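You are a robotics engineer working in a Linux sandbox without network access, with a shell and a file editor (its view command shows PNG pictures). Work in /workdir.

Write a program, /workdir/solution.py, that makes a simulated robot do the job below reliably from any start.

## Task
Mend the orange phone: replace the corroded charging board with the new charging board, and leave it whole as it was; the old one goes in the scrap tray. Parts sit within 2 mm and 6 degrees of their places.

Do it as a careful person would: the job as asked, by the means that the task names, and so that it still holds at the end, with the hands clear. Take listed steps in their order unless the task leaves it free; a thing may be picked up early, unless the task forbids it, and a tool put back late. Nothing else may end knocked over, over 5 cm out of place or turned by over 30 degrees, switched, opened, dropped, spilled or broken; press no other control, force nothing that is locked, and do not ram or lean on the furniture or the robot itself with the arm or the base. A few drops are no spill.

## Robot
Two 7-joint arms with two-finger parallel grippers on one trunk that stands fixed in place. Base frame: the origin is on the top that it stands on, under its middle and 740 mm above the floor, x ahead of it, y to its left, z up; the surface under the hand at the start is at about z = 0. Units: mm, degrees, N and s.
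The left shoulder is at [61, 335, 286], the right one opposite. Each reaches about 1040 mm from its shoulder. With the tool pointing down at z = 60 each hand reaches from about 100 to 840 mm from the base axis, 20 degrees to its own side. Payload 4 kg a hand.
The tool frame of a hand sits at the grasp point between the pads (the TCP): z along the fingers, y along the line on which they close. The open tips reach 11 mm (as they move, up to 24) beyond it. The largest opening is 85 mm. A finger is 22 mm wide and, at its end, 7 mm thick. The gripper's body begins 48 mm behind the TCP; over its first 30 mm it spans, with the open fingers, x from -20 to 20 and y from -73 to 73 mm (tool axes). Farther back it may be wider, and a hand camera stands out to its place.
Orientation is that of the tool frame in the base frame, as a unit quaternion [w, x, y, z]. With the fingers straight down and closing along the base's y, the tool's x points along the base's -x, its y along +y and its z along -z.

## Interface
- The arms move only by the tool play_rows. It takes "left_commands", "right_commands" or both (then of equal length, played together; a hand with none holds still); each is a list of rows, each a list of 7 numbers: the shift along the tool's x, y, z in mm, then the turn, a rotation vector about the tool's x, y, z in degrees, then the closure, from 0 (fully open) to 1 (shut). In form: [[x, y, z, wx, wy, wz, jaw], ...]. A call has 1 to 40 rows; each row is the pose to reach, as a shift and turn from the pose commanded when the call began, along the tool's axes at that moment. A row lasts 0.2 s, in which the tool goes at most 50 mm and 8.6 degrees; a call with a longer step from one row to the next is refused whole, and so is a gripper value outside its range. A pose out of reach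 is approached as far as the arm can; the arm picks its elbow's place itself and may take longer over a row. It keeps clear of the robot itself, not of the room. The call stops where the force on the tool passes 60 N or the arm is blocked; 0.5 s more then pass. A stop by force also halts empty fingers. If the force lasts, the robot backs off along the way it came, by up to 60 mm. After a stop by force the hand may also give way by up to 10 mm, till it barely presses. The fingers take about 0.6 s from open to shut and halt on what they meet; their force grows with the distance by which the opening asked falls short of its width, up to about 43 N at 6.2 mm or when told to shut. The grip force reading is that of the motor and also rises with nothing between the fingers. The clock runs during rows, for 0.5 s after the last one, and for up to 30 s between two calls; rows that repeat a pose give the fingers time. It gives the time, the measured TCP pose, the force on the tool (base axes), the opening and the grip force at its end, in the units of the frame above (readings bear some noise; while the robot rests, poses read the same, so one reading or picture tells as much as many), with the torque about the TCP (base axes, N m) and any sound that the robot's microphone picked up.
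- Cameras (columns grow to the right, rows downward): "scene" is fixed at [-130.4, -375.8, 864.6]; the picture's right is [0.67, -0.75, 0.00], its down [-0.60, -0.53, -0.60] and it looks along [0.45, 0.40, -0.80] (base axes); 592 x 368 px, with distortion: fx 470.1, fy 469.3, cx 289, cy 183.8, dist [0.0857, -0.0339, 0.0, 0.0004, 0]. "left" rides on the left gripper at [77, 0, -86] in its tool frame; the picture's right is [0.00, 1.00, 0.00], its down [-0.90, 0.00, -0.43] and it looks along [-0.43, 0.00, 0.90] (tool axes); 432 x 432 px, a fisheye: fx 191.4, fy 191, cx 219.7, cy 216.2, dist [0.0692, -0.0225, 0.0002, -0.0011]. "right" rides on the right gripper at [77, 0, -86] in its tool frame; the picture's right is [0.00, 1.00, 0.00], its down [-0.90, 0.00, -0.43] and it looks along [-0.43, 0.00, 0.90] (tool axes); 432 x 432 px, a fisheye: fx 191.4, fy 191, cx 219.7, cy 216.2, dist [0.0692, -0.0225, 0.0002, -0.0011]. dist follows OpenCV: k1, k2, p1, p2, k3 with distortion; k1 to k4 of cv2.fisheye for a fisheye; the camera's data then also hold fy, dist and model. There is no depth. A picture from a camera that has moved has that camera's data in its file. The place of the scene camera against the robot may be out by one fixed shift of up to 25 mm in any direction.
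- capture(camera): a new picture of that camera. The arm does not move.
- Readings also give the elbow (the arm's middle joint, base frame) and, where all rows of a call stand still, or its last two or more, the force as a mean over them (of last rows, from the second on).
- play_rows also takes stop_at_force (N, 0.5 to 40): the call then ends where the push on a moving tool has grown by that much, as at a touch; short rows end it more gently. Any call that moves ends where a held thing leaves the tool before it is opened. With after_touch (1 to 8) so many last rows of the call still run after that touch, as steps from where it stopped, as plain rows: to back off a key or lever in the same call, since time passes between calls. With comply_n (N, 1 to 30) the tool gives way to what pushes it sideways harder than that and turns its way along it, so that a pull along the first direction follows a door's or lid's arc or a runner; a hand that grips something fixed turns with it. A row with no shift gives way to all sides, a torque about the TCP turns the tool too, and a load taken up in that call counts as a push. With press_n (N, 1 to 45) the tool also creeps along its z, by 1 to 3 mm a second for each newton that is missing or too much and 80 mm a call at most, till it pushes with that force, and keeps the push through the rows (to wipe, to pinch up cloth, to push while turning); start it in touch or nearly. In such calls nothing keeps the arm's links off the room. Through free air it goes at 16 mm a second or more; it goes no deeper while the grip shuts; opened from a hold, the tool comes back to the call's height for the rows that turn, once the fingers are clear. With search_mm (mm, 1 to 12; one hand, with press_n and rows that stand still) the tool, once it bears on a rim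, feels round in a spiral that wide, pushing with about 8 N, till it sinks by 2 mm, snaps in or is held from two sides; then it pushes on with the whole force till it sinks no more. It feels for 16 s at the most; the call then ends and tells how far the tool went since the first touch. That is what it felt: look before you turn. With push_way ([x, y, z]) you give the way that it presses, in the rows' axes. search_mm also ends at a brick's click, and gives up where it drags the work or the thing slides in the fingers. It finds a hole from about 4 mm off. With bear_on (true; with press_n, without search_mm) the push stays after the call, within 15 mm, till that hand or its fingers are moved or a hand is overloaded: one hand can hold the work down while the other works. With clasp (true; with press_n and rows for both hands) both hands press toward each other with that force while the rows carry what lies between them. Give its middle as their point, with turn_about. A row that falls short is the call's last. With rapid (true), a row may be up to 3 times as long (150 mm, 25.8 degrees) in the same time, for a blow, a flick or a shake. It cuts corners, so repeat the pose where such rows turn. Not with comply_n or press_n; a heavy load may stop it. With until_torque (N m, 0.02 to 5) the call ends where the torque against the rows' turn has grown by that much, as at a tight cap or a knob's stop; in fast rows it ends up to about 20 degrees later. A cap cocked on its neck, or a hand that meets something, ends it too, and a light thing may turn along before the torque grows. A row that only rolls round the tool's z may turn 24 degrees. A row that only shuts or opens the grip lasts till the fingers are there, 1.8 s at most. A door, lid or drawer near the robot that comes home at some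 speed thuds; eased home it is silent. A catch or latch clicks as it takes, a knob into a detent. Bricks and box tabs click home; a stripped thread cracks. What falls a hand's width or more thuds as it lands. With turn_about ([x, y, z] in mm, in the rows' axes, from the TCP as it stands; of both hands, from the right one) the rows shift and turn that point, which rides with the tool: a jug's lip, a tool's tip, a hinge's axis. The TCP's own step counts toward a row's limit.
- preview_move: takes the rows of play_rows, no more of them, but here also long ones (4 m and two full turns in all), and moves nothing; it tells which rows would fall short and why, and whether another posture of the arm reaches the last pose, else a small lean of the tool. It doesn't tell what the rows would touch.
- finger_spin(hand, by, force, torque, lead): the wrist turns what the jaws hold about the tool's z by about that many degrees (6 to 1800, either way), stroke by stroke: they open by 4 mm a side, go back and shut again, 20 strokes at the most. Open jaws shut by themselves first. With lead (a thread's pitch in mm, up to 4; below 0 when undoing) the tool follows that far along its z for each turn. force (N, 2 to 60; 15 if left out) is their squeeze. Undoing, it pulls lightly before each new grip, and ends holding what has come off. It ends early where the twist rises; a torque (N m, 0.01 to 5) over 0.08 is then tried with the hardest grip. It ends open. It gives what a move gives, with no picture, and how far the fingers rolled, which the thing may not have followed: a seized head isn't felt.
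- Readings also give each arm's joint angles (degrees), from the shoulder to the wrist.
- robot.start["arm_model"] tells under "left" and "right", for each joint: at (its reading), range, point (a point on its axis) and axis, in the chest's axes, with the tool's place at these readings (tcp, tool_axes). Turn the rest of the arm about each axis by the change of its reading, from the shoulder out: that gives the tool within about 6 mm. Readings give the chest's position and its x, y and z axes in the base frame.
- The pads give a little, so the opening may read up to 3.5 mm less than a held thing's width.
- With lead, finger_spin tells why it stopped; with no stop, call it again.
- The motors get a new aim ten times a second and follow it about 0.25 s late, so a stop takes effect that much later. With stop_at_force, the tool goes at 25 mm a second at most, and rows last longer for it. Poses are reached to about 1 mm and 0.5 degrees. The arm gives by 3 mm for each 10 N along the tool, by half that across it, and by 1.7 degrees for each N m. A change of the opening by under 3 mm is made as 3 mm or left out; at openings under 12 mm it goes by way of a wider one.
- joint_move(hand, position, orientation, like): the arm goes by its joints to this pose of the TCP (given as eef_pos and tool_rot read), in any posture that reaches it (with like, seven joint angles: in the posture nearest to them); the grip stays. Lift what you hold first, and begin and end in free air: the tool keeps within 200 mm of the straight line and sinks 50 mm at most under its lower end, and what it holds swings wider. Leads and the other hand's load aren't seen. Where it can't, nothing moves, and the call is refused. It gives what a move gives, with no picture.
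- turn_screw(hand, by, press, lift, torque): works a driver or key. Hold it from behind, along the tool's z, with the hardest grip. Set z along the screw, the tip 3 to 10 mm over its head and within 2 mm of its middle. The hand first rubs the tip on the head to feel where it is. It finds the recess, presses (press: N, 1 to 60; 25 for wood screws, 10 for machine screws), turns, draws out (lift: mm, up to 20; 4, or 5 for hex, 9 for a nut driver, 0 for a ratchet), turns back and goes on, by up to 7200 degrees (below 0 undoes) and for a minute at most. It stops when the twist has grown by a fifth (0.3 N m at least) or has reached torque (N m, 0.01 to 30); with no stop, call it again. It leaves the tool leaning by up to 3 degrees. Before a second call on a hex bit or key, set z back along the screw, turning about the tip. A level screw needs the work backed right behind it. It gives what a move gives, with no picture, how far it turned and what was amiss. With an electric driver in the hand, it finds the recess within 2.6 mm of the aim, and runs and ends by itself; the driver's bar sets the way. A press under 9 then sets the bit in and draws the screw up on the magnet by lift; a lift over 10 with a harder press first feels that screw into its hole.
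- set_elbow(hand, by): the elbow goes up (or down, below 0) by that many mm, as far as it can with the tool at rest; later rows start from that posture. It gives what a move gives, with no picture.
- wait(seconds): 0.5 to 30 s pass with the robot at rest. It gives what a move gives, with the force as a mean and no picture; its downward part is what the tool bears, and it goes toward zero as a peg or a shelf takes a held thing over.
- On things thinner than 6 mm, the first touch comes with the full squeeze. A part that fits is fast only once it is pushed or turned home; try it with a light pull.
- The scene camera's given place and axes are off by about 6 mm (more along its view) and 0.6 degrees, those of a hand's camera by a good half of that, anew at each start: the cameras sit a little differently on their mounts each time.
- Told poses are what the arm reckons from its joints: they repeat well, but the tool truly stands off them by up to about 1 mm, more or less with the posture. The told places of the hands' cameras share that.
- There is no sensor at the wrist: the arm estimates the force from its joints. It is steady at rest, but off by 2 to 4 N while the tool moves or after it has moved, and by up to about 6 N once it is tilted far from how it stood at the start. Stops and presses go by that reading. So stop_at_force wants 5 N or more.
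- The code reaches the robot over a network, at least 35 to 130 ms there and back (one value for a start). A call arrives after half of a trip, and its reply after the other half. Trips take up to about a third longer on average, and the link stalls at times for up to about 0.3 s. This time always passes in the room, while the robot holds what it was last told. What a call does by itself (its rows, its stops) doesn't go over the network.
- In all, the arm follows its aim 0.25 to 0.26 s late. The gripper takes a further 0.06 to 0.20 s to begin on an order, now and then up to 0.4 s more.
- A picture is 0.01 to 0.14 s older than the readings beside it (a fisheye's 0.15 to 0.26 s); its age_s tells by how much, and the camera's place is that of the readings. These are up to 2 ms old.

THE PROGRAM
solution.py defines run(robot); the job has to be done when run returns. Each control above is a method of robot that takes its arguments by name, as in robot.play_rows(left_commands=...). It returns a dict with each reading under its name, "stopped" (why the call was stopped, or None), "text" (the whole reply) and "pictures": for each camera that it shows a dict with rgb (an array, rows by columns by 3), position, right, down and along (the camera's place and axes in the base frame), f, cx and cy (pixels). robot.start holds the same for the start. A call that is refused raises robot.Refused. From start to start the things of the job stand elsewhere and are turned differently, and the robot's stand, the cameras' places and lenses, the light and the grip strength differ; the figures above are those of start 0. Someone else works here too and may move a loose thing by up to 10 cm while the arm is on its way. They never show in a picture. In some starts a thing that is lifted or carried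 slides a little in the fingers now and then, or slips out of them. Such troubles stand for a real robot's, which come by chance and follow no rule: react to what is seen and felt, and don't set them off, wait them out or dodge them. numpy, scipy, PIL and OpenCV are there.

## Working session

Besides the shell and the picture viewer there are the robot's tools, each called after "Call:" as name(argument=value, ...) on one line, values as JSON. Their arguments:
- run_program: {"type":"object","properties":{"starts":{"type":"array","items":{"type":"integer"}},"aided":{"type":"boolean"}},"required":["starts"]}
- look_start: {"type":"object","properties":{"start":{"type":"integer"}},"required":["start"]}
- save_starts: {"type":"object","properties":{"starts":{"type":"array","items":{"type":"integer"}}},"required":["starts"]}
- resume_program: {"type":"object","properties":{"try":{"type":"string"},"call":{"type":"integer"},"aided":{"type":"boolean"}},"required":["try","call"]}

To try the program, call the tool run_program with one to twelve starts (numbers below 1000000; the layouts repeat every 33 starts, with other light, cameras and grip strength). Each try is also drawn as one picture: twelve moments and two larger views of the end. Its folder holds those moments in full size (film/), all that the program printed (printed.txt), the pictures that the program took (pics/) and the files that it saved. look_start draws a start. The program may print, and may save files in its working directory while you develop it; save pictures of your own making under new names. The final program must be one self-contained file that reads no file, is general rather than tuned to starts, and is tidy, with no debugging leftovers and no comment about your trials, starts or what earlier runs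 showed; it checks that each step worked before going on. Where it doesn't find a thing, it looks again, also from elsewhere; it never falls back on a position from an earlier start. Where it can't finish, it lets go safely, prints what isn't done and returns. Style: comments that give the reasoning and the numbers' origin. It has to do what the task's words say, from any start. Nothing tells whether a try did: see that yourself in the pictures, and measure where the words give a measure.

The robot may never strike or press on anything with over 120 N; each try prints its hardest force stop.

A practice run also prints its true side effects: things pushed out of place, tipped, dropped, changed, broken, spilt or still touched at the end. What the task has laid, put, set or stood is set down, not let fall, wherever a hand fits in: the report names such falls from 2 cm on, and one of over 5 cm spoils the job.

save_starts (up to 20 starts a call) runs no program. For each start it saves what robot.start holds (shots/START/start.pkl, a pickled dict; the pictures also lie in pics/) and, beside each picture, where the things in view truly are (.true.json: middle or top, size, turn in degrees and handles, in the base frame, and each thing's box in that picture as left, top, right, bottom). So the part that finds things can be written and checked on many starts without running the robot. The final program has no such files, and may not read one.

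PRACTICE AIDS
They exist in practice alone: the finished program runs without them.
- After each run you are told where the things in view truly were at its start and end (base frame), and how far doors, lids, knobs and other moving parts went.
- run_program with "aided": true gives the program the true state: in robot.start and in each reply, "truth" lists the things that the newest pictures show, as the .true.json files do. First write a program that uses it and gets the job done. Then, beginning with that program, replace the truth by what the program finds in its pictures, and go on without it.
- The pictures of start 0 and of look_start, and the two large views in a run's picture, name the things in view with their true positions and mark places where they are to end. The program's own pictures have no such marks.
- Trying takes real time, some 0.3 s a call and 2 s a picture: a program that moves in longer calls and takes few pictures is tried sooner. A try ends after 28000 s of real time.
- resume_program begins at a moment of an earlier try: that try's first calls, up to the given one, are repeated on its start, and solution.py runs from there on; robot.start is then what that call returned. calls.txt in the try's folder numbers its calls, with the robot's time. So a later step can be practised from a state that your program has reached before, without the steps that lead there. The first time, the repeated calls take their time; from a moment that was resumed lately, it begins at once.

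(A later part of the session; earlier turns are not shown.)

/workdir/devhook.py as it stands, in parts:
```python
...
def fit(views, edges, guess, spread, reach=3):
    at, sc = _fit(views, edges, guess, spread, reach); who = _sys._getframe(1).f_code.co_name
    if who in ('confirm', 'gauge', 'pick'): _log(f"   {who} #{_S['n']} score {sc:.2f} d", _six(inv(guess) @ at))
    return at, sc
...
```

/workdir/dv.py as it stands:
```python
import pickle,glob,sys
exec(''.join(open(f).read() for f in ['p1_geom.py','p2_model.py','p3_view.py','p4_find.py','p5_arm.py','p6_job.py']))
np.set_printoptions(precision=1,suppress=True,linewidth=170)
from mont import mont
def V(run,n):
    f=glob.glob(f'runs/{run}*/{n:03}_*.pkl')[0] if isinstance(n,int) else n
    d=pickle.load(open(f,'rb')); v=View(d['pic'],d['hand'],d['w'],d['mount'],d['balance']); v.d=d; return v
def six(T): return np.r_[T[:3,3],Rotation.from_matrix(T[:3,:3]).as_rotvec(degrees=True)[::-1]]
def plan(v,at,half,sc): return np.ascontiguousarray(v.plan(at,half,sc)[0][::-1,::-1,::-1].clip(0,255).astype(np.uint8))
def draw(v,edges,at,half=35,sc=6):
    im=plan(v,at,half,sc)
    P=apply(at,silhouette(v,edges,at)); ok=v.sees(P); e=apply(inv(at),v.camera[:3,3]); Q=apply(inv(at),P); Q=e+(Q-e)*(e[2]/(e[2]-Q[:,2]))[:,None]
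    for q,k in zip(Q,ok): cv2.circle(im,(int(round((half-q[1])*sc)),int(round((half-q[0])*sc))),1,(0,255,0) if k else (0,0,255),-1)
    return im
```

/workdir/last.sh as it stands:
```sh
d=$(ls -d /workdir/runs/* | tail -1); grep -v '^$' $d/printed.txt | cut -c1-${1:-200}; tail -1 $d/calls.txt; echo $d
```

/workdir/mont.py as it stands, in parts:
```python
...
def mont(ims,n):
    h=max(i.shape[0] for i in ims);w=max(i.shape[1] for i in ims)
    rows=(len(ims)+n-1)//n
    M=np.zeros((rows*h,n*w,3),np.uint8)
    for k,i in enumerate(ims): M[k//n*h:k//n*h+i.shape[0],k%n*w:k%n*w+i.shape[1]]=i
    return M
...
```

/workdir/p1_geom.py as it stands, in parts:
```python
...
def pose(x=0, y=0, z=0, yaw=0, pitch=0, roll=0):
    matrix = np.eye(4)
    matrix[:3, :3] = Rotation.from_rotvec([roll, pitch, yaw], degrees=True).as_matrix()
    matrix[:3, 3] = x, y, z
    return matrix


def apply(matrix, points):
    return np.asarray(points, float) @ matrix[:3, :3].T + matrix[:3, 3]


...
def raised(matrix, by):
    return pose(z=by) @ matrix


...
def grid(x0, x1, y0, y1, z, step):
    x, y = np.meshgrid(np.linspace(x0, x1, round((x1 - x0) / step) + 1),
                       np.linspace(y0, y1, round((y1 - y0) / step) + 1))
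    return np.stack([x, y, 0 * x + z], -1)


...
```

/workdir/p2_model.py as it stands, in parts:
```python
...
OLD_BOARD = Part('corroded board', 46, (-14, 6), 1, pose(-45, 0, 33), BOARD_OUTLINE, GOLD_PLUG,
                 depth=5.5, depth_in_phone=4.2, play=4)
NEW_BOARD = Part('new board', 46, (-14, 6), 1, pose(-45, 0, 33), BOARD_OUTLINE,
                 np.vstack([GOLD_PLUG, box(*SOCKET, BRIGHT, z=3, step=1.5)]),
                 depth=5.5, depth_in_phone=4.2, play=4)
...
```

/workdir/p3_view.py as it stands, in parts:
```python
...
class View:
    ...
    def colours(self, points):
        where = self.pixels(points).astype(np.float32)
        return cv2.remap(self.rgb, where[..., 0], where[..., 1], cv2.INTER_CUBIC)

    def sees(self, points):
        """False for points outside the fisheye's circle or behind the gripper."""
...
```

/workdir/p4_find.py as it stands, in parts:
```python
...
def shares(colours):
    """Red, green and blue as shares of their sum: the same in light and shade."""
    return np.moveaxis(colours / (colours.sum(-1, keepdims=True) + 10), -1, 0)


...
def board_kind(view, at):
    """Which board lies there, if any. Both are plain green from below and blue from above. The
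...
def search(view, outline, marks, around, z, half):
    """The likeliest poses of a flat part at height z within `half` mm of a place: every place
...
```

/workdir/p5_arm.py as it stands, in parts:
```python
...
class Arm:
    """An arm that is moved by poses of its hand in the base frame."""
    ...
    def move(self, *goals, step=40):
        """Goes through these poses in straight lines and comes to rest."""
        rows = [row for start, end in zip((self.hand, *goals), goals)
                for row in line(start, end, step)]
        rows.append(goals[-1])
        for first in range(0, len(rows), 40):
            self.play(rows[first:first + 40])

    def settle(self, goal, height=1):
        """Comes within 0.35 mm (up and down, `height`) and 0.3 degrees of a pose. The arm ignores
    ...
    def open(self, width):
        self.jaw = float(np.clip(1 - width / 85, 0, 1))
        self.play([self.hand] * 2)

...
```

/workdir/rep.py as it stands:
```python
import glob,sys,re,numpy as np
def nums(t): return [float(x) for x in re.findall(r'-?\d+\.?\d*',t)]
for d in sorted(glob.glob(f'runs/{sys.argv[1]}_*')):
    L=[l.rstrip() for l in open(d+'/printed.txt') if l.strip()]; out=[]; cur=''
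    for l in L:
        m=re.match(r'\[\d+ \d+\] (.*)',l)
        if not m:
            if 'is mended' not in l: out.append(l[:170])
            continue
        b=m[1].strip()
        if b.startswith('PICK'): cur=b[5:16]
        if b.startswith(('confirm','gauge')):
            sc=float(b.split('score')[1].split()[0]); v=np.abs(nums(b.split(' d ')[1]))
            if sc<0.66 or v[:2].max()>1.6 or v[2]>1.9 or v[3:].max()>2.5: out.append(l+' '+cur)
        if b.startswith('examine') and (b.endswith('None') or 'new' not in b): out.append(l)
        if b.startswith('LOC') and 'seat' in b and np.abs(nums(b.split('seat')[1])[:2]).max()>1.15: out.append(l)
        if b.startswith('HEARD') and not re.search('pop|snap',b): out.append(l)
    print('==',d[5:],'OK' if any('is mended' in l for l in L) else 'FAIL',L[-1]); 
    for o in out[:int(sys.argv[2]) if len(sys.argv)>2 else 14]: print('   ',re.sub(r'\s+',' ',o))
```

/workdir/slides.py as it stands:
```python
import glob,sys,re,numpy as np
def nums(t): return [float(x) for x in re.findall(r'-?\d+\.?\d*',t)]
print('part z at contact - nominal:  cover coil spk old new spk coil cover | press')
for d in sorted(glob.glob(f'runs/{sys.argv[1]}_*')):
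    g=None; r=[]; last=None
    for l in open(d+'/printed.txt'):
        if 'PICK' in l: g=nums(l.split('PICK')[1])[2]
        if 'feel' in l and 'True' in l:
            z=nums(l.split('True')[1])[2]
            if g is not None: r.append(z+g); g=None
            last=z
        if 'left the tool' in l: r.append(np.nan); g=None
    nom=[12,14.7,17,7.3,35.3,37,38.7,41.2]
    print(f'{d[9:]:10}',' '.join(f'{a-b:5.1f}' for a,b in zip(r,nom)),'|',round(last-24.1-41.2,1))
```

Call:
run_program(starts=[2,11,12,13,14,15,16,17,18,19,20,21], aided=true)

```text
start 2: the program ran to its end; ended at 492 s after 270 calls; force stops 0; side effects: none; picture: runs/023_start2/film.png
truly, at the start (base frame, mm): new charging board middle [118.0, -176.0, 15.0], turned -83.0 degrees; phone body middle [187.0, -40.0, 31.0], turned -90.0 degrees; orange back cover middle [187.0, -40.0, 34.0], turned -90.0 degrees; scrap tray top [237.0, -215.0, 4.0], turned -90.0 degrees; leaflet middle [474.0, -70.0, 133.0], turned -89.0 degrees; scrap tray middle [237.0, -215.0, 12.0], turned -90.0 degrees
truly, at the end (base frame, mm): rugged phone battery middle [184.0, -40.0, 32.0], turned -90.0 degrees; new charging board middle [138.0, -39.0, 34.0], turned -90.0 degrees; loudspeaker box middle [142.0, -39.0, 35.0], turned -90.0 degrees; coil plate middle [177.0, -40.0, 38.0], turned -90.0 degrees; phone body middle [187.0, -40.0, 31.0], turned -90.0 degrees; orange back cover middle [187.0, -40.0, 34.0], turned -90.0 degrees; corroded charging board middle [233.0, -215.0, 6.0], turned -90.0 degrees; scrap tray top [237.0, -215.0, 4.0], turned -90.0 degrees; leaflet middle [474.0, -70.0, 133.0], turned -89.0 degrees; scrap tray middle [237.0, -215.0, 12.0], turned -90.0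 degrees; parts board middle [177.0, 145.0, 7.0], turned -90.0 degrees; parts board middle [118.0, -176.0, 7.0], turned -83.0 degrees

start 11: the program ran to its end; ended at 401 s after 222 calls; force stops 0; side effects: none; picture: runs/023_start11/film.png
truly, at the start (base frame, mm): new charging board middle [135.0, -167.0, 15.0], turned -89.0 degrees; phone body middle [187.0, -40.0, 31.0], turned -90.0 degrees; orange back cover middle [187.0, -40.0, 34.0], turned -90.0 degrees; scrap tray top [237.0, -215.0, 4.0], turned -90.0 degrees; leaflet middle [466.0, -135.0, 133.0], turned -97.0 degrees; scrap tray middle [237.0, -215.0, 12.0], turned -90.0 degrees
truly, at the end (base frame, mm): rugged phone battery middle [184.0, -40.0, 32.0], turned -90.0 degrees; new charging board middle [139.0, -39.0, 34.0], turned -90.0 degrees; loudspeaker box middle [142.0, -40.0, 35.0], turned -90.0 degrees; coil plate middle [177.0, -40.0, 38.0], turned -90.0 degrees; phone body middle [187.0, -40.0, 31.0], turned -90.0 degrees; orange back cover middle [187.0, -40.0, 34.0], turned -90.0 degrees; corroded charging board middle [233.0, -215.0, 6.0], turned -90.0 degrees; scrap tray top [237.0, -215.0, 4.0], turned -90.0 degrees; leaflet middle [466.0, -135.0, 133.0], turned -97.0 degrees; scrap tray middle [237.0, -215.0, 12.0], turned -90.0 degrees; parts board middle [177.0, 145.0, 7.0], turned -90.0 degrees; parts board middle [135.0, -167.0, 7.0], turned -89.0 degrees

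start 12: the program ran to its end; ended at 428 s after 244 calls; force stops 0; side effects: none; picture: runs/023_start12/film.png
truly, at the start (base frame, mm): new charging board middle [47.0, -138.0, 15.0], turned -104.0 degrees; phone body middle [187.0, 10.0, 31.0], turned -90.0 degrees; orange back cover middle [187.0, 10.0, 34.0], turned -90.0 degrees; scrap tray top [247.0, -109.0, 4.0], turned -161.0 degrees; leaflet middle [481.0, -110.0, 133.0], turned -92.0 degrees; scrap tray middle [247.0, -109.0, 12.0], turned -161.0 degrees; parts board middle [177.0, 195.0, 7.0], turned -90.0 degrees
truly, at the end (base frame, mm): rugged phone battery middle [184.0, 10.0, 32.0], turned -90.0 degrees; new charging board middle [139.0, 11.0, 34.0], turned -90.0 degrees; loudspeaker box middle [142.0, 10.0, 35.0], turned -90.0 degrees; coil plate middle [178.0, 10.0, 38.0], turned -90.0 degrees; phone body middle [187.0, 10.0, 31.0], turned -90.0 degrees; orange back cover middle [187.0, 10.0, 34.0], turned -90.0 degrees; corroded charging board middle [243.0, -108.0, 6.0], turned -90.0 degrees; scrap tray top [247.0, -109.0, 4.0], turned -161.0 degrees; leaflet middle [481.0, -110.0, 133.0], turned -92.0 degrees; parts board middle [177.0, 195.0, 7.0], turned -90.0 degrees; scrap tray middle [247.0, -109.0, 12.0], turned -161.0 degrees

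start 13: the program ran to its end; ended at 395 s after 226 calls; force stops 0; side effects: none; picture: runs/023_start13/film.png
truly, at the start (base frame, mm): new charging board middle [76.0, -177.0, 15.0], turned -75.0 degrees; phone body middle [187.0, -40.0, 31.0], turned -90.0 degrees; orange back cover middle [187.0, -40.0, 34.0], turned -90.0 degrees; scrap tray top [241.0, -170.0, 4.0], turned -21.0 degrees; leaflet middle [480.0, -94.0, 133.0], turned -79.0 degrees; scrap tray middle [241.0, -170.0, 12.0], turned -21.0 degrees
truly, at the end (base frame, mm): rugged phone battery middle [184.0, -40.0, 32.0], turned -90.0 degrees; new charging board middle [138.0, -40.0, 34.0], turned -90.0 degrees; loudspeaker box middle [142.0, -40.0, 35.0], turned -90.0 degrees; coil plate middle [178.0, -40.0, 38.0], turned -89.0 degrees; phone body middle [187.0, -40.0, 31.0], turned -90.0 degrees; orange back cover middle [187.0, -40.0, 34.0], turned -90.0 degrees; corroded charging board middle [237.0, -169.0, 6.0], turned -90.0 degrees; scrap tray top [241.0, -170.0, 4.0], turned -21.0 degrees; leaflet middle [480.0, -94.0, 133.0], turned -79.0 degrees; scrap tray middle [241.0, -170.0, 12.0], turned -21.0 degrees; parts board middle [177.0, 145.0, 7.0], turned -90.0 degrees

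start 14: the program ran to its end; ended at 409 s after 226 calls; force stops 0; side effects: none; picture: runs/023_start14/film.png
truly, at the start (base frame, mm): new charging board middle [99.0, -203.0, 15.0], turned -65.0 degrees; phone body middle [187.0, -40.0, 31.0], turned -90.0 degrees; orange back cover middle [187.0, -40.0, 34.0], turned -90.0 degrees; scrap tray top [237.0, -215.0, 4.0], turned -90.0 degrees; leaflet middle [440.0, 15.0, 133.0], turned -77.0 degrees; scrap tray middle [237.0, -215.0, 12.0], turned -90.0 degrees
truly, at the end (base frame, mm): rugged phone battery middle [184.0, -40.0, 32.0], turned -90.0 degrees; new charging board middle [138.0, -40.0, 34.0], turned -90.0 degrees; loudspeaker box middle [142.0, -39.0, 35.0], turned -90.0 degrees; coil plate middle [177.0, -40.0, 38.0], turned -90.0 degrees; phone body middle [187.0, -40.0, 31.0], turned -90.0 degrees; orange back cover middle [187.0, -40.0, 34.0], turned -90.0 degrees; corroded charging board middle [234.0, -214.0, 6.0], turned -90.0 degrees; scrap tray top [237.0, -215.0, 4.0], turned -90.0 degrees; scrap tray middle [237.0, -215.0, 12.0], turned -90.0 degrees; leaflet middle [440.0, 15.0, 133.0], turned -77.0 degrees; parts board middle [177.0, 145.0, 7.0], turned -90.0 degrees; parts board middle [99.0, -203.0, 7.0], turned -65.0 degrees

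start 15: the program ran to its end; ended at 264 s after 130 calls; force stops 0; side effects: none; picture: runs/023_start15/film.png
truly, at the start (base frame, mm): new charging board middle [43.0, -182.0, 15.0], turned -75.0 degrees; phone body middle [187.0, -40.0, 31.0], turned -90.0 degrees; orange back cover middle [187.0, -40.0, 34.0], turned -90.0 degrees; scrap tray top [237.0, -215.0, 4.0], turned -90.0 degrees; leaflet middle [474.0, -141.0, 133.0], turned -89.0 degrees
truly, at the end (base frame, mm): rugged phone battery middle [184.0, -40.0, 32.0], turned -90.0 degrees; new charging board middle [43.0, -182.0, 15.0], turned -75.0 degrees; loudspeaker box middle [207.0, 191.0, 15.0], turned -90.0 degrees; coil plate middle [177.0, 111.0, 14.0], turned -90.0 degrees; phone body middle [187.0, -40.0, 31.0], turned -90.0 degrees; orange back cover middle [54.0, 165.0, 6.0], turned 0.0 degrees; corroded charging board middle [233.0, -215.0, 6.0], turned -90.0 degrees; scrap tray top [237.0, -215.0, 4.0], turned -90.0 degrees; leaflet middle [474.0, -141.0, 133.0], turned -89.0 degrees; scrap tray middle [237.0, -215.0, 12.0], turned -90.0 degrees; parts board middle [177.0, 145.0, 7.0], turned -90.0 degrees

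start 16: the program ran to its end; ended at 435 s after 253 calls; force stops 0; side effects: none; picture: runs/023_start16/film.png
truly, at the start (base frame, mm): new charging board middle [124.0, -177.0, 15.0], turned -91.0 degrees; phone body middle [187.0, -40.0, 31.0], turned -90.0 degrees; orange back cover middle [187.0, -40.0, 34.0], turned -90.0 degrees; scrap tray top [237.0, -215.0, 4.0], turned -90.0 degrees; leaflet middle [437.0, 44.0, 133.0], turned -81.0 degrees; parts board middle [177.0, 145.0, 7.0], turned -90.0 degrees; scrap tray middle [237.0, -215.0, 12.0], turned -90.0 degrees
truly, at the end (base frame, mm): rugged phone battery middle [184.0, -40.0, 32.0], turned -90.0 degrees; new charging board middle [138.0, -40.0, 34.0], turned -90.0 degrees; loudspeaker box middle [142.0, -40.0, 35.0], turned -90.0 degrees; coil plate middle [178.0, -39.0, 38.0], turned -90.0 degrees; phone body middle [187.0, -40.0, 31.0], turned -90.0 degrees; orange back cover middle [187.0, -40.0, 34.0], turned -90.0 degrees; corroded charging board middle [233.0, -215.0, 6.0], turned -90.0 degrees; scrap tray top [237.0, -215.0, 4.0], turned -90.0 degrees; scrap tray middle [237.0, -215.0, 12.0], turned -90.0 degrees; leaflet middle [437.0, 44.0, 133.0], turned -81.0 degrees; parts board middle [177.0, 145.0, 7.0], turned -90.0 degrees; parts board middle [124.0, -177.0, 7.0], turned -91.0 degrees

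start 17: the program ran to its end; ended at 265 s after 183 calls; force stops 0; side effects: none; picture: runs/023_start17/film.png
truly, at the start (base frame, mm): new charging board middle [74.0, -186.0, 15.0], turned -84.0 degrees; phone body middle [187.0, 10.0, 31.0], turned -90.0 degrees; orange back cover middle [187.0, 10.0, 34.0], turned -90.0 degrees; scrap tray top [231.0, -135.0, 4.0], turned -134.0 degrees; leaflet middle [478.0, -128.0, 133.0], turned -86.0 degrees; parts board middle [177.0, 195.0, 7.0], turned -90.0 degrees; scrap tray middle [231.0, -135.0, 12.0], turned -134.0 degrees
truly, at the end (base frame, mm): rugged phone battery middle [184.0, 10.0, 32.0], turned -90.0 degrees; new charging board middle [74.0, -186.0, 15.0], turned -84.0 degrees; loudspeaker box middle [142.0, 10.0, 35.0], turned -91.0 degrees; coil plate middle [178.0, 161.0, 14.0], turned -90.0 degrees; phone body middle [187.0, 10.0, 31.0], turned -90.0 degrees; orange back cover middle [55.0, 166.0, 6.0], turned 0.0 degrees; corroded charging board middle [138.0, 10.0, 34.0], turned -91.0 degrees; scrap tray top [231.0, -135.0, 4.0], turned -134.0 degrees; leaflet middle [478.0, -128.0, 133.0], turned -86.0 degrees; scrap tray middle [231.0, -135.0, 12.0], turned -134.0 degrees; parts board middle [177.0, 195.0, 7.0], turned -90.0 degrees

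start 18: the program ran to its end; ended at 413 s after 218 calls; force stops 0; side effects: none; picture: runs/023_start18/film.png
truly, at the start (base frame, mm): new charging board middle [123.0, -181.0, 15.0], turned -68.0 degrees; phone body middle [187.0, -40.0, 31.0], turned -90.0 degrees; orange back cover middle [187.0, -40.0, 34.0], turned -90.0 degrees; scrap tray top [237.0, -215.0, 4.0], turned -90.0 degrees; leaflet middle [482.0, -90.0, 133.0], turned -77.0 degrees; scrap tray middle [237.0, -215.0, 12.0], turned -90.0 degrees; parts board middle [177.0, 145.0, 7.0], turned -90.0 degrees; parts board middle [123.0, -181.0, 7.0], turned -68.0 degrees
truly, at the end (base frame, mm): rugged phone battery middle [184.0, -40.0, 32.0], turned -90.0 degrees; new charging board middle [138.0, -40.0, 34.0], turned -89.0 degrees; loudspeaker box middle [142.0, -40.0, 35.0], turned -90.0 degrees; coil plate middle [178.0, -40.0, 38.0], turned -90.0 degrees; phone body middle [187.0, -40.0, 31.0], turned -90.0 degrees; orange back cover middle [187.0, -40.0, 34.0], turned -90.0 degrees; corroded charging board middle [233.0, -214.0, 6.0], turned -90.0 degrees; scrap tray top [237.0, -215.0, 4.0], turned -90.0 degrees; leaflet middle [482.0, -90.0, 133.0], turned -77.0 degrees; scrap tray middle [237.0, -215.0, 12.0], turned -90.0 degrees; parts board middle [177.0, 145.0, 7.0], turned -90.0 degrees; parts board middle [123.0, -181.0, 7.0], turned -68.0 degrees

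start 19: the program ran to its end; ended at 257 s after 133 calls; force stops 0; side effects: none; picture: runs/023_start19/film.png
truly, at the start (base frame, mm): new charging board middle [85.0, -189.0, 15.0], turned -106.0 degrees; phone body middle [187.0, -40.0, 31.0], turned -90.0 degrees; orange back cover middle [187.0, -40.0, 34.0], turned -90.0 degrees; scrap tray top [240.0, -175.0, 4.0], turned 97.0 degrees; leaflet middle [464.0, -63.0, 133.0], turned -77.0 degrees
truly, at the end (base frame, mm): rugged phone battery middle [184.0, -40.0, 32.0], turned -90.0 degrees; new charging board middle [85.0, -189.0, 15.0], turned -106.0 degrees; loudspeaker box middle [207.0, 190.0, 16.0], turned -90.0 degrees; coil plate middle [177.0, 112.0, 14.0], turned -90.0 degrees; phone body middle [187.0, -40.0, 31.0], turned -90.0 degrees; orange back cover middle [53.0, 165.0, 6.0], turned 0.0 degrees; corroded charging board middle [203.0, 190.0, 15.0], turned -90.0 degrees; scrap tray top [240.0, -175.0, 4.0], turned 97.0 degrees; leaflet middle [464.0, -63.0, 133.0], turned -77.0 degrees; scrap tray middle [240.0, -175.0, 12.0], turned 97.0 degrees; parts board middle [177.0, 145.0, 7.0], turned -90.0 degrees

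start 20: the program ran to its end; ended at 408 s after 231 calls; force stops 0; side effects: none; picture: runs/023_start20/film.png
truly, at the start (base frame, mm): new charging board middle [50.0, -182.0, 15.0], turned -103.0 degrees; phone body middle [187.0, -40.0, 31.0], turned -90.0 degrees; orange back cover middle [187.0, -40.0, 34.0], turned -90.0 degrees; scrap tray top [237.0, -215.0, 4.0], turned -90.0 degrees; leaflet middle [438.0, -114.0, 133.0], turned -87.0 degrees; scrap tray middle [237.0, -215.0, 12.0], turned -90.0 degrees
truly, at the end (base frame, mm): rugged phone battery middle [184.0, -40.0, 32.0], turned -90.0 degrees; new charging board middle [138.0, -40.0, 34.0], turned -90.0 degrees; loudspeaker box middle [142.0, -40.0, 35.0], turned -90.0 degrees; coil plate middle [178.0, -40.0, 38.0], turned -90.0 degrees; phone body middle [187.0, -40.0, 31.0], turned -90.0 degrees; orange back cover middle [187.0, -40.0, 34.0], turned -90.0 degrees; corroded charging board middle [233.0, -213.0, 6.0], turned -91.0 degrees; scrap tray top [237.0, -215.0, 4.0], turned -90.0 degrees; leaflet middle [438.0, -114.0, 133.0], turned -87.0 degrees; scrap tray middle [237.0, -215.0, 12.0], turned -90.0 degrees; parts board middle [177.0, 145.0, 7.0], turned -90.0 degrees

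start 21: the program ran to its end; ended at 404 s after 218 calls; force stops 0; side effects: none; picture: runs/023_start21/film.png
truly, at the start (base frame, mm): new charging board middle [36.0, -112.0, 15.0], turned -93.0 degrees; phone body middle [187.0, -40.0, 31.0], turned -90.0 degrees; orange back cover middle [187.0, -40.0, 34.0], turned -90.0 degrees; scrap tray top [237.0, -215.0, 4.0], turned -90.0 degrees; leaflet middle [474.0, -27.0, 133.0], turned -84.0 degrees
truly, at the end (base frame, mm): rugged phone battery middle [184.0, -40.0, 32.0], turned -90.0 degrees; new charging board middle [138.0, -40.0, 34.0], turned -92.0 degrees; loudspeaker box middle [142.0, -39.0, 35.0], turned -90.0 degrees; coil plate middle [178.0, -40.0, 38.0], turned -90.0 degrees; phone body middle [187.0, -40.0, 31.0], turned -90.0 degrees; orange back cover middle [187.0, -40.0, 34.0], turned -90.0 degrees; corroded charging board middle [233.0, -215.0, 6.0], turned -90.0 degrees; scrap tray top [237.0, -215.0, 4.0], turned -90.0 degrees; scrap tray middle [237.0, -215.0, 12.0], turned -90.0 degrees; leaflet middle [474.0, -27.0, 133.0], turned -84.0 degrees; parts board middle [177.0, 145.0, 7.0], turned -90.0 degrees
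```

```bash
cd /workdir && python rep.py 023 10; python slides.py 023
```

```text
== 023_start11 OK [222 401] END
== 023_start12 OK [244 428] END
    loudspeaker box: the board under it comes along
    [134 238] examine #30 new board [246.8 -88. 0.6 3.8 -3.5 0.9] None
== 023_start13 OK [226 395] END
== 023_start14 OK [226 409] END
== 023_start15 FAIL [130 264] END
    Stopped: the new board can't be found. Not done: put in the new board, put back the loudspeaker box, put back the coil plate, put back the back cover, press home the back
== 023_start16 OK [253 435] END
    loudspeaker box: the board under it comes along
== 023_start17 FAIL [183 264] END
    loudspeaker box: the board under it comes along
    loudspeaker box: the fingers closed to 42.9 mm
    loudspeaker box: the fingers closed to 45.1 mm
    loudspeaker box: stopped in row 2 (right hand): the held thing left the tool; the commanded pose is now the measured one
    loudspeaker box: the fingers closed to 45.6 mm
    loudspeaker box: the fingers closed to 42.9 mm
    loudspeaker box: the fingers closed to 44.5 mm
    loudspeaker box: the fingers closed to 45.1 mm
    Stopped: the loudspeaker box doesn't get to its place. Not done: take out the loudspeaker box, scrap the corroded board, put in the new board, put back the loudspeaker bo
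== 023_start18 OK [218 413] END
== 023_start19 FAIL [133 257] END
    [93 179] confirm #20 score 0.00 d [ 0. 0. 0. -0. 0. 0.] loudspeaker
    [117 223] confirm #33 score 0.00 d [ 0. 0. 0. -0. 0. 0.] loudspeaker
    Stopped: the corroded board can't be found. Not done: scrap the corroded board, put in the new board, put back the loudspeaker box, put back the coil plate, put back the 
== 023_start2 OK [270 492] END
    coil plate: stopped in row 7 (right hand): the held thing left the tool; the commanded pose is now the measured one
    [52 111] examine #13 coil plate [185.8 12.1 14.8 -21.4 2.7 -23.5] [189.1 12. 21. -24. -3.9 -30.9]
    back cover: stopped in row 6 (right hand): the held thing left the tool; the commanded pose is now the measured one
    [235 426] examine #47 back cover [ 65.1 158.7 12. 95. 1.3 1.1] [ 64.3 159. 12. 94.1 -0. -0. ]
== 023_start20 OK [231 408] END
    [138 252] confirm #31 score 0.91 d [ 0.2 1.2 -0. 2.9 -0. 0. ] new board [
    [138 252] LOC new board [142. -38.9 32.8 2.9 -0. 0. ] seat [ 0.2 1.2 -0. 2.9]
== 023_start21 OK [218 404] END
part z at contact - nominal:  cover coil spk old new spk coil cover | press
start11     -0.5  -0.2  -0.3   0.5   0.2   0.1   0.3   0.1 | -0.0
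start12     -0.3   0.3   0.7   0.4  -0.5  -0.5   0.1   0.1 | 0.4
start13      0.3   0.3   0.4   0.3  -0.8  -0.3   0.1   0.4 | 0.3
start14      0.3   0.7   0.7   0.7   0.0  -0.8  -0.3  -0.1 | 0.5
start15      0.3   0.1   0.6   0.0 | -39.7
start16     -1.0  -0.5  -0.0  -0.1  -0.4  -0.2   0.1   0.3 | -0.2
start17     -0.3  -0.1   nan | -10.1
start18     -0.7  -0.4   0.1   0.5  -0.2  -0.1   0.1   0.4 | 0.2
start19     -0.1   0.5   1.5 | -28.6
start2      -0.1   nan  -2.5  10.0 -27.9  -1.7  -2.4  -2.5 | 0.4
start20     -0.5   0.0   0.6  -0.2  -0.1  -0.7   0.1   0.4 | -0.0
start21      0.2   0.2   0.6  -0.2   0.1  -0.8   0.1   0.3 | 0.4
```

```bash
cd /workdir && python - <<'E'
from dv import *
import re
for d in sorted(glob.glob('runs/02[13]_*')):
    L=[l.strip() for l in open(d+'/printed.txt') if l.strip()]
    i=[k for k,l in enumerate(L) if 'LOC loud' in l][0]; blk=L[i:i+6]
    f=[l for l in blk if 'feel' in l]; p=[l for l in blk if ' pick #' in l]
    loc=np.array(re.findall(r'-?\d+\.?\d*',blk[0].split('box')[1])[:3],float); cy=10 if loc[1]>0 else -40
    h=[np.array(re.findall(r'-?\d+\.?\d*',re.split('True|False',x)[1])[:7],float) for x in f[:2]]
    came='comes along' in ' '.join(blk) or d[5:] in('021_start11','023_start19')
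    w=re.findall(r' w (\S+)',' '.join(blk))
    print(d[5:].ljust(12),'CAME' if came else '    ',h[0][:4]-[142,cy,0,0],h[1][:3]-[142,cy,0],h[1][4:],w[:1],p[0].split('score')[1][:5] if p else '')
E
grep -v '^$' runs/023_start17/printed.txt | sed -n '/LOC loud/,$p' | head -12 | cut -c1-130
```

```text
021_start0        [-0.3 -0.3 54.7  0.5] [-0.2  0.5 63. ] [-0.5  0.5 -0.4] ['48.0'] 
021_start1        [ 0.2 -0.4 54.4  0.1] [ 0.9  0.1 63.3] [ 0.2  1.5 -2.4] ['48.0'] 
021_start10       [ 0.1  0.3 55.   0.1] [ 0.1  0.5 64.4] [-0.6 -0.6 -0.4] ['48.0'] 
021_start11  CAME [-0.5 -0.3 54.   0.2] [-0.2 -0.5 63.3] [-0.1 -1.6 -2. ] ['47.9'] 
021_start12       [-0.2 -0.3 53.9  0.1] [ 0.2  0.1 63.1] [ 0.9 -1.8 -0.6] ['48.1'] 
021_start2        [-0.2  0.6 54.6  0. ] [ 0.2  0.6 63.4] [-2.  -1.1 -0.6] ['48.0'] 
021_start4        [-0.1 -0.2 54.8  0.1] [ 0.3 -0.1 63.8] [-1.1 -0.4 -0.5] ['48.0'] 
021_start5        [ 0.1  0.2 54.6  0.1] [-0.5  0.3 63.6] [-0.5  0.1  0.1] ['47.9'] 
021_start6        [-0.7  0.1 54.7  0.1] [-0.7  0.8 63.3] [-0.6 -1.3 -0.9] ['48.0'] 
021_start7        [ 0.7 -0.2 54.4  0.1] [ 0.2 -0.1 63.2] [ 1.3 -0.2 -0.2] ['48.0'] 
021_start8        [-0.2 -0.2 54.4  0.1] [ 0.2 -0.4 63.4] [-0.4  1.7 -0.8] ['48.0'] 
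021_start9        [-0.3  0.1 54.4  0.5] [-0.4  0.2 63.6] [-0.5 -1.   0.6] ['48.1'] 
023_start11       [-0.1 -0.1 54.9  0.1] [-0.1 -0.3 64.1] [ 0.4 -0.9 -0.5] ['47.9']  0.50
023_start12  CAME [-0.6 -0.3 55.5  0.1] [-0.6 -0.4 64. ] [-0.6 -1.   0.8] []  1.00
023_start13       [-0.6 -0.4 54.7  0.6] [-0.5  0.  63.5] [ 1.   1.4 -1.9] ['48.0']  0.25
023_start14       [-0.3  0.2 55.2 -0.2] [ 0.1  0.3 63.8] [-0.9 -0.7  0.3] ['48.1']  0.25
023_start15       [ 0.4  0.  55.   0. ] [ 0.  -0.3 64.2] [-0.1 -2.9 -0.9] ['47.9']  0.50
023_start16  CAME [ 0.1 -0.2 55.   0.2] [-0.1 -0.4 63.6] [ 0.9 -1.6 -0.8] []  1.00
023_start17  CAME [-0.6 -0.2 55.   0.5] [-0.7  0.  63.9] [ 0.6 -1.4  1.1] []  1.00
023_start18       [-0.3 -0.7 54.9  0.1] [ 0.4 -0.6 63.9] [0.1 0.6 0.1] ['48.0']  0.50
023_start19  CAME [ 0.   0.8 54.7  0.5] [ 0.9  1.1 63.9] [-0.1 -1.6 -0.7] ['48.0']  0.00
023_start2        [-0.4 -0.3 54.9  0.1] [ 0.1  0.1 63.4] [-0.8  1.2 -0.1] ['48.0']  0.50
023_start20       [ 0.2 -0.1 55.2  0. ] [ 0.   0.3 64.5] [ 2.  -0.3  1.4] ['48.0']  0.50
023_start21       [-0.5  0.4 55.   0.3] [ 0.1  0.7 64.6] [-1.3 -0.3  0. ] ['48.0']  0.50
[56 103] LOC loudspeaker box [141.4  10.2  36.8   0.2   0.    0. ] seat [ 0.4 -0.2 -0.   0.2]
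[65 115]    feel -6.8 False [141.4   9.8  55.    0.5] F [-0.4 -0.3  1.9]
[69 120]    feel 9.0 False [141.3  10.   63.9   0.3] F [ 0.6 -1.4  1.1]
[70 120]    pick #14 score 1.00 d [ 0.1  0.2 -0.1 -0.  -0.   0. ]
loudspeaker box: the board under it comes along
[73 127]    feel -60.0 True [141.3   9.9  55.2   0.3] F [ 1.6 -1.2  3.4]
[77 130]    confirm #15 score 1.00 d [ 0.3  0.  -0.  -0.1 -0.  -0. ]
[77 130] LOC loudspeaker box [141.5   9.9  37.    0.2  -0.1   0. ] seat [ 0.5 -0.4  0.2  0.2]
[82 137]    feel -6.6 False [141.6  10.   55.    0.3] F [ 0.3 -0.3  2.1]
loudspeaker box: the fingers closed to 42.9 mm
[91 146]    confirm #16 score 1.00 d [ 0.1 -0.2 -0.   0.5 -0.   0. ]
[91 146] LOC loudspeaker box [141.6   9.8  37.    0.7  -0.1  -0. ] seat [ 0.6 -0.6  0.2  0.7]
```

```bash
cd /workdir && cat > x3.py <<'E'
def run(robot):
    a=Arm(robot,'right'); a.open(55); c=np.array([141.8,10.0])
    def tell():
        T={t['name'][:4]:t for t in robot.capture(camera='right')['truth'] if 'centre' in t}
        return [T[k]['foot_top_z'] if k in T else None for k in('loud','corr')]
    for depth,under,dx in [(3.4,3,0),(4.2,3,0),(5.2,3,0),(6.5,3,0),(4.2,1.3,0),(6.5,1.3,0),(4.2,3,9),(6.5,3,9)]:
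        out=[]
        for k in range(5):
            g=pose(c[0]+dx,c[1],37+21.15-depth)
            try:
                a.move(g,step=3); a.settle(g,0.3); z0=a.hand[2,3]
                for o in np.arange(48-under,a.opening-2.9,3.3)[::-1]: a.open(o)
                w=a.opening; f=a.force[2]; z1=a.hand[2,3]
                a.move(raised(a.hand,4),step=1.5); t=tell()
                out.append(f"w{w} dz{z1-z0:.1f} F{f:.0f} s{t[0][0]:.0f} b{t[1] and t[1][0]}")
                a.move(raised(a.hand,-3.8),step=1.5)
            except Trouble as e: out.append('T')
            a.open(55); a.move(raised(a.hand,4))
        print(depth,under,dx,out)
    print('\n'*3000)
E
cat p1_geom.py p2_model.py p3_view.py p4_find.py p5_arm.py x3.py > solution.py
```

```text
(no output)
```

Call:
resume_program(try="023_start17", call=58, aided=true)

```text
start 17: the program ran to its end; ended at 613 s after 467 calls; force stops 0; side effects: none; picture: runs/024_start17/film.png
truly, at the start (base frame, mm): new charging board middle [74.0, -186.0, 15.0], turned -84.0 degrees; phone body middle [187.0, 10.0, 31.0], turned -90.0 degrees; orange back cover middle [187.0, 10.0, 34.0], turned -90.0 degrees; scrap tray top [231.0, -135.0, 4.0], turned -134.0 degrees; leaflet middle [478.0, -128.0, 133.0], turned -86.0 degrees; parts board middle [177.0, 195.0, 7.0], turned -90.0 degrees; scrap tray middle [231.0, -135.0, 12.0], turned -134.0 degrees
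truly, at the end (base frame, mm): rugged phone battery middle [184.0, 10.0, 32.0], turned -90.0 degrees; new charging board middle [74.0, -186.0, 15.0], turned -84.0 degrees; loudspeaker box middle [141.0, 10.0, 35.0], turned -90.0 degrees; coil plate middle [178.0, 161.0, 14.0], turned -90.0 degrees; phone body middle [187.0, 10.0, 31.0], turned -90.0 degrees; orange back cover middle [55.0, 166.0, 6.0], turned 0.0 degrees; corroded charging board middle [137.0, 9.0, 34.0], turned -90.0 degrees; scrap tray top [231.0, -135.0, 4.0], turned -134.0 degrees; scrap tray middle [231.0, -135.0, 12.0], turned -134.0 degrees; parts board middle [177.0, 195.0, 7.0], turned -90.0 degrees; parts board middle [74.0, -186.0, 7.0], turned -84.0 degrees; leaflet middle [478.0, -128.0, 133.0], turned -86.0 degrees
```

```bash
cd /workdir && sh last.sh 260
```

```text
3.4 3 0 ['w48.0 dz0.0 F2 s37 b36.0', 'w48.0 dz-0.2 F1 s37 b32.0', 'w48.0 dz-0.1 F2 s37 b32.0', 'w48.0 dz-0.1 F0 s37 b36.0', 'w48.0 dz-0.3 F1 s37 b32.0']
4.2 3 0 ['w48.0 dz0.0 F1 s37 b32.0', 'w48.0 dz-0.1 F1 s37 b32.0', 'w48.0 dz-0.1 F1 s37 b32.0', 'w48.0 dz-0.2 F2 s37 b32.0', 'w48.0 dz-0.1 F1 s37 b32.0']
5.2 3 0 ['w48.0 dz-0.1 F2 s36 b32.0', 'w48.0 dz-0.1 F1 s37 b32.0', 'w48.0 dz-0.1 F2 s37 b32.0', 'w48.0 dz0.0 F2 s37 b32.0', 'w48.0 dz-0.1 F2 s36 b32.0']
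6.5 3 0 ['w48.0 dz0.1 F2 s36 b32.0', 'w48.0 dz-0.1 F1 s37 b32.0', 'w48.0 dz-0.1 F1 s37 b32.0', 'w48.0 dz-0.1 F2 s37 b32.0', 'w48.0 dz-0.1 F2 s37 b32.0']
4.2 1.3 0 ['w48.0 dz-0.2 F1 s37 b32.0', 'w48.0 dz-0.1 F1 s37 b32.0', 'w48.0 dz-0.1 F1 s36 b32.0', 'w48.0 dz-0.2 F2 s37 b32.0', 'w48.0 dz-0.3 F1 s36 b32.0']
6.5 1.3 0 ['w48.0 dz0.0 F2 s37 b32.0', 'w48.0 dz-0.1 F3 s37 b32.0', 'w48.0 dz-0.1 F2 s36 b32.0', 'w48.0 dz0.0 F1 s37 b32.0', 'w48.0 dz-0.1 F1 s36 b32.0']
4.2 3 9 ['w48.0 dz-0.1 F2 s37 b32.0', 'w48.0 dz-1.0 F1 s37 b32.0', 'w48.0 dz-0.1 F2 s37 b32.0', 'w48.0 dz0.0 F0 s36 b32.0', 'w48.0 dz-0.1 F2 s37 b32.0']
6.5 3 9 ['w48.0 dz0.0 F1 s36 b32.0', 'w48.0 dz-0.2 F2 s36 b32.0', 'w48.0 dz0.0 F2 s37 b32.0', 'w48.0 dz0.0 F1 s37 b32.0', 'w48.0 dz0.0 F2 s37 b32.0']
525 613.0 s play_rows
/workdir/runs/024_start17
```

```bash
cd /workdir && python - <<'E'
from dv import *
ims=[]
for s in (12,16,17,19,11,15,18,20):
    f=sorted(glob.glob(f'runs/023_start{s}/*_pick.pkl'))[0]; v=V(0,f); at=v.hand@v.d['grasp']@pose(z=-4)
    ims.append(plan(v,at,30,4.5)[90:240])
    c=v.colours(apply(at,grid(-12.5,-9.5,-20,-16,0,1))); r,g,b=shares(c); c2=v.colours(apply(at,grid(-11,-9,-13,-11,.7,1))); r2,g2,b2=shares(c2)
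    print(s,np.round([np.median(b-r),np.median(r2-b2),np.median(g2-b2)],2).tolist())
cv2.imwrite('v/a.png',mont(ims,4))
E
grep -v '^$' runs/023_start15/printed.txt | tail -5 | cut -c1-130; ls runs/023_start15/*.pkl | tail -9 | xargs -n1 basename | tr '\n' ' '
```

```text
12 [0.05000000074505806, 0.10000000149011612, 0.09000000357627869]
16 [0.05999999865889549, 0.12999999523162842, 0.09000000357627869]
17 [0.03999999910593033, 0.14000000059604645, 0.09000000357627869]
19 [0.05000000074505806, 0.05000000074505806, 0.05000000074505806]
11 [0.0, 0.3799999952316284, 0.009999999776482582]
15 [0.009999999776482582, 0.36000001430511475, 0.019999999552965164]
18 [-0.009999999776482582, 0.46000000834465027, 0.009999999776482582]
20 [-0.0, 0.4399999976158142, 0.029999999329447746]
[113 225]    confirm #23 score 0.79 d [-0.4  0.4 -0.  -0.1  0.   0. ]
[113 225] LOC corroded board [ 237.4 -214.3    5.    -0.4    0.     0. ]  
[114 225] TRAY [ 239.4 -214.5   24.   -90. ]
Stopped: the new board can't be found. Not done: put in the new board, put back the loudspeaker box, put back the coil plate, put 
[130 264] END
022_spot.pkl 023_confirm.pkl 024_spot.pkl 025_spot.pkl 026_spot.pkl 027_spot.pkl 028_spot.pkl 029_spot.pkl 030_spot.pkl 
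```

View /workdir/v/a.png

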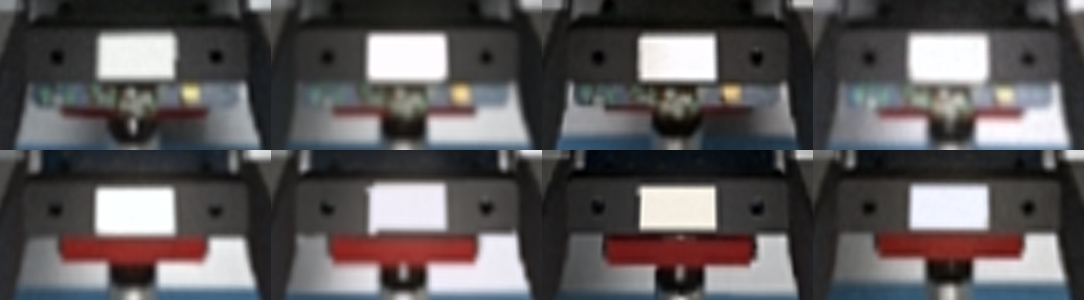

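```bash
cd /workdir && python - <<'E'
from dv import *
ims=[]
g=pose(43,-182,14,15)@pose(4)
for n in (25,26,27):
    v=V('023_start15',n); ims.append(plan(v,g,32,5))
    print(n,v.hand[:3,3],v.sees(g[None,:3,3]))
    for z in (8,):
        for sc,at in search(v,NEW_BOARD.outline,NEW_BOARD.marks,v.hand[:2,3],z,150)[:2]:
            a2,s2=fit([v],NEW_BOARD.edges,at,[3,3,8,8,5,5]); k=board_kind(v,a2)
            face = v.colours(apply(a2, grid(-4, 3, -12, 12, 0, 4))); so=v.colours(apply(a2, grid(-12, -9, -2.5, 2.5, 3, 1.3)))
            print('  ',round(sc,2),six(a2),round(s2,2),k and k.name,np.round([face.mean(),so.mean(),100*so.mean(-1).std()/so.mean(),*100*np.median(shares(face),(1,2))]))
cv2.imwrite('v/a.png',mont(ims,3))
E
```

```text
25 [ 237.4 -215.    69.8] [False]
   1.63 [ 236.  -214.6    4.    -0.5   -5.4    0.4] 0.8 corroded board [168. 204.  11.  30.  32.  36.]
   1.52 [ 237.3 -224.3    4.6    3.1    0.2   -5.5] 0.43 corroded board [167. 187.  17.  30.  32.  36.]
26 [ 200.4 -191.1  149.7] [ True]
   1.78 [ 239.  -214.6    9.6   -1.6   -0.2   10.6] 0.79 corroded board [151. 203.  13.  26.  32.  39.]
   1.55 [ 233.3 -204.    11.2 -166.3  -15.8    2.9] 0.46 corroded board [152. 164.  12.  27.  32.  39.]
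27 [ 130.6 -149.7  150.5] [ True]
   1.81 [ 237.6 -213.8    8.8   -0.1   -0.2    6.1] 0.8 corroded board [150. 228.   9.  26.  32.  40.]
   1.53 [ 237.6 -205.     9.    -0.4   -6.7   -2.9] 0.68 corroded board [148. 176.  13.  26.  32.  39.]
```

View /workdir/v/a.png

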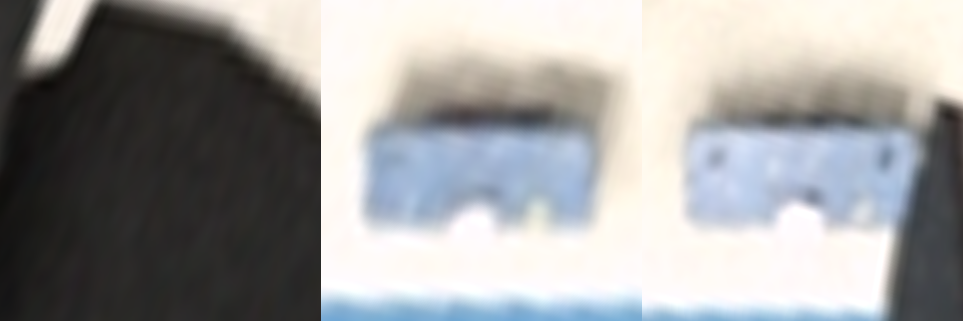

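```bash
cd /workdir && python - <<'E'
from dv import *
np.set_printoptions(precision=3)
F={'new':[],'cor':[]}
for f in sorted(glob.glob('runs/02[13]_*/*_examine.pkl')+glob.glob('runs/02[13]_*/*_confirm.pkl')):
    v=V(0,f)
    for t in v.d['truth']:
        if 'charging' in t['name'] and 'centre' in t and t['tilt']<8 and np.hypot(*(np.array(t['centre'][:2])-v.hand[:2,3]))<15:
            if any(u['name'].startswith('loud') and np.hypot(*np.subtract(u['centre'],t['centre'])[:2])<10 for u in v.d['truth'] if 'centre' in u): continue
            P=NEW_BOARD if t['name'][0]=='n' else OLD_BOARD
            at=pose(*t['centre'][:2],t['foot_top_z'][0]+1,t['yaw']+90)@pose(4); at,sc=fit([v],P.marks if at[2,3]>30 else P.edges,at,[1,1,.01,2,.01,.01],2)
            face = v.colours(apply(at, grid(-4, 3, -12, 12, 0, 4))); so=v.colours(apply(at, grid(-12, -9, -2.5, 2.5, 3, 1.3))); r,g,b=shares(so); fr,fg,fb=np.median(shares(face),(1,2))
            st=v.colours(apply(at, grid(-12.5, -8, 7, 21, 0, 1))); sr,sg,sb=shares(st)
            F[t['name'][:3]].append([so.mean(-1).std()/so.mean(),(g-b).mean(),so.mean()/face.mean(),fb-fr,st.mean(-1).std()/st.mean(),np.mean(sg-sb)-(fg-fb),np.percentile(sg-sb,85)-(fg-fb)])
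for k,a in F.items(): print(k,len(a)); print(np.percentile(a,[0,5,50,95,100],axis=0))
E
```

```text
new 37
[[ 0.005 -0.029  1.333  0.04   0.032 -0.025 -0.011]
 [ 0.006 -0.028  1.385  0.049  0.034 -0.023 -0.009]
 [ 0.01   0.001  1.714  0.065  0.06  -0.013  0.002]
 [ 0.029  0.011  2.001  0.099  0.086  0.005  0.018]
 [ 0.04   0.013  2.413  0.114  0.094  0.008  0.022]]
cor 56
[[0.104 0.02  0.996 0.038 0.078 0.028 0.052]
 [0.118 0.026 1.018 0.051 0.081 0.031 0.057]
 [0.154 0.032 1.264 0.082 0.121 0.044 0.072]
 [0.213 0.04  1.992 0.232 0.214 0.106 0.147]
 [0.242 0.046 2.069 0.242 0.257 0.112 0.15 ]]
```

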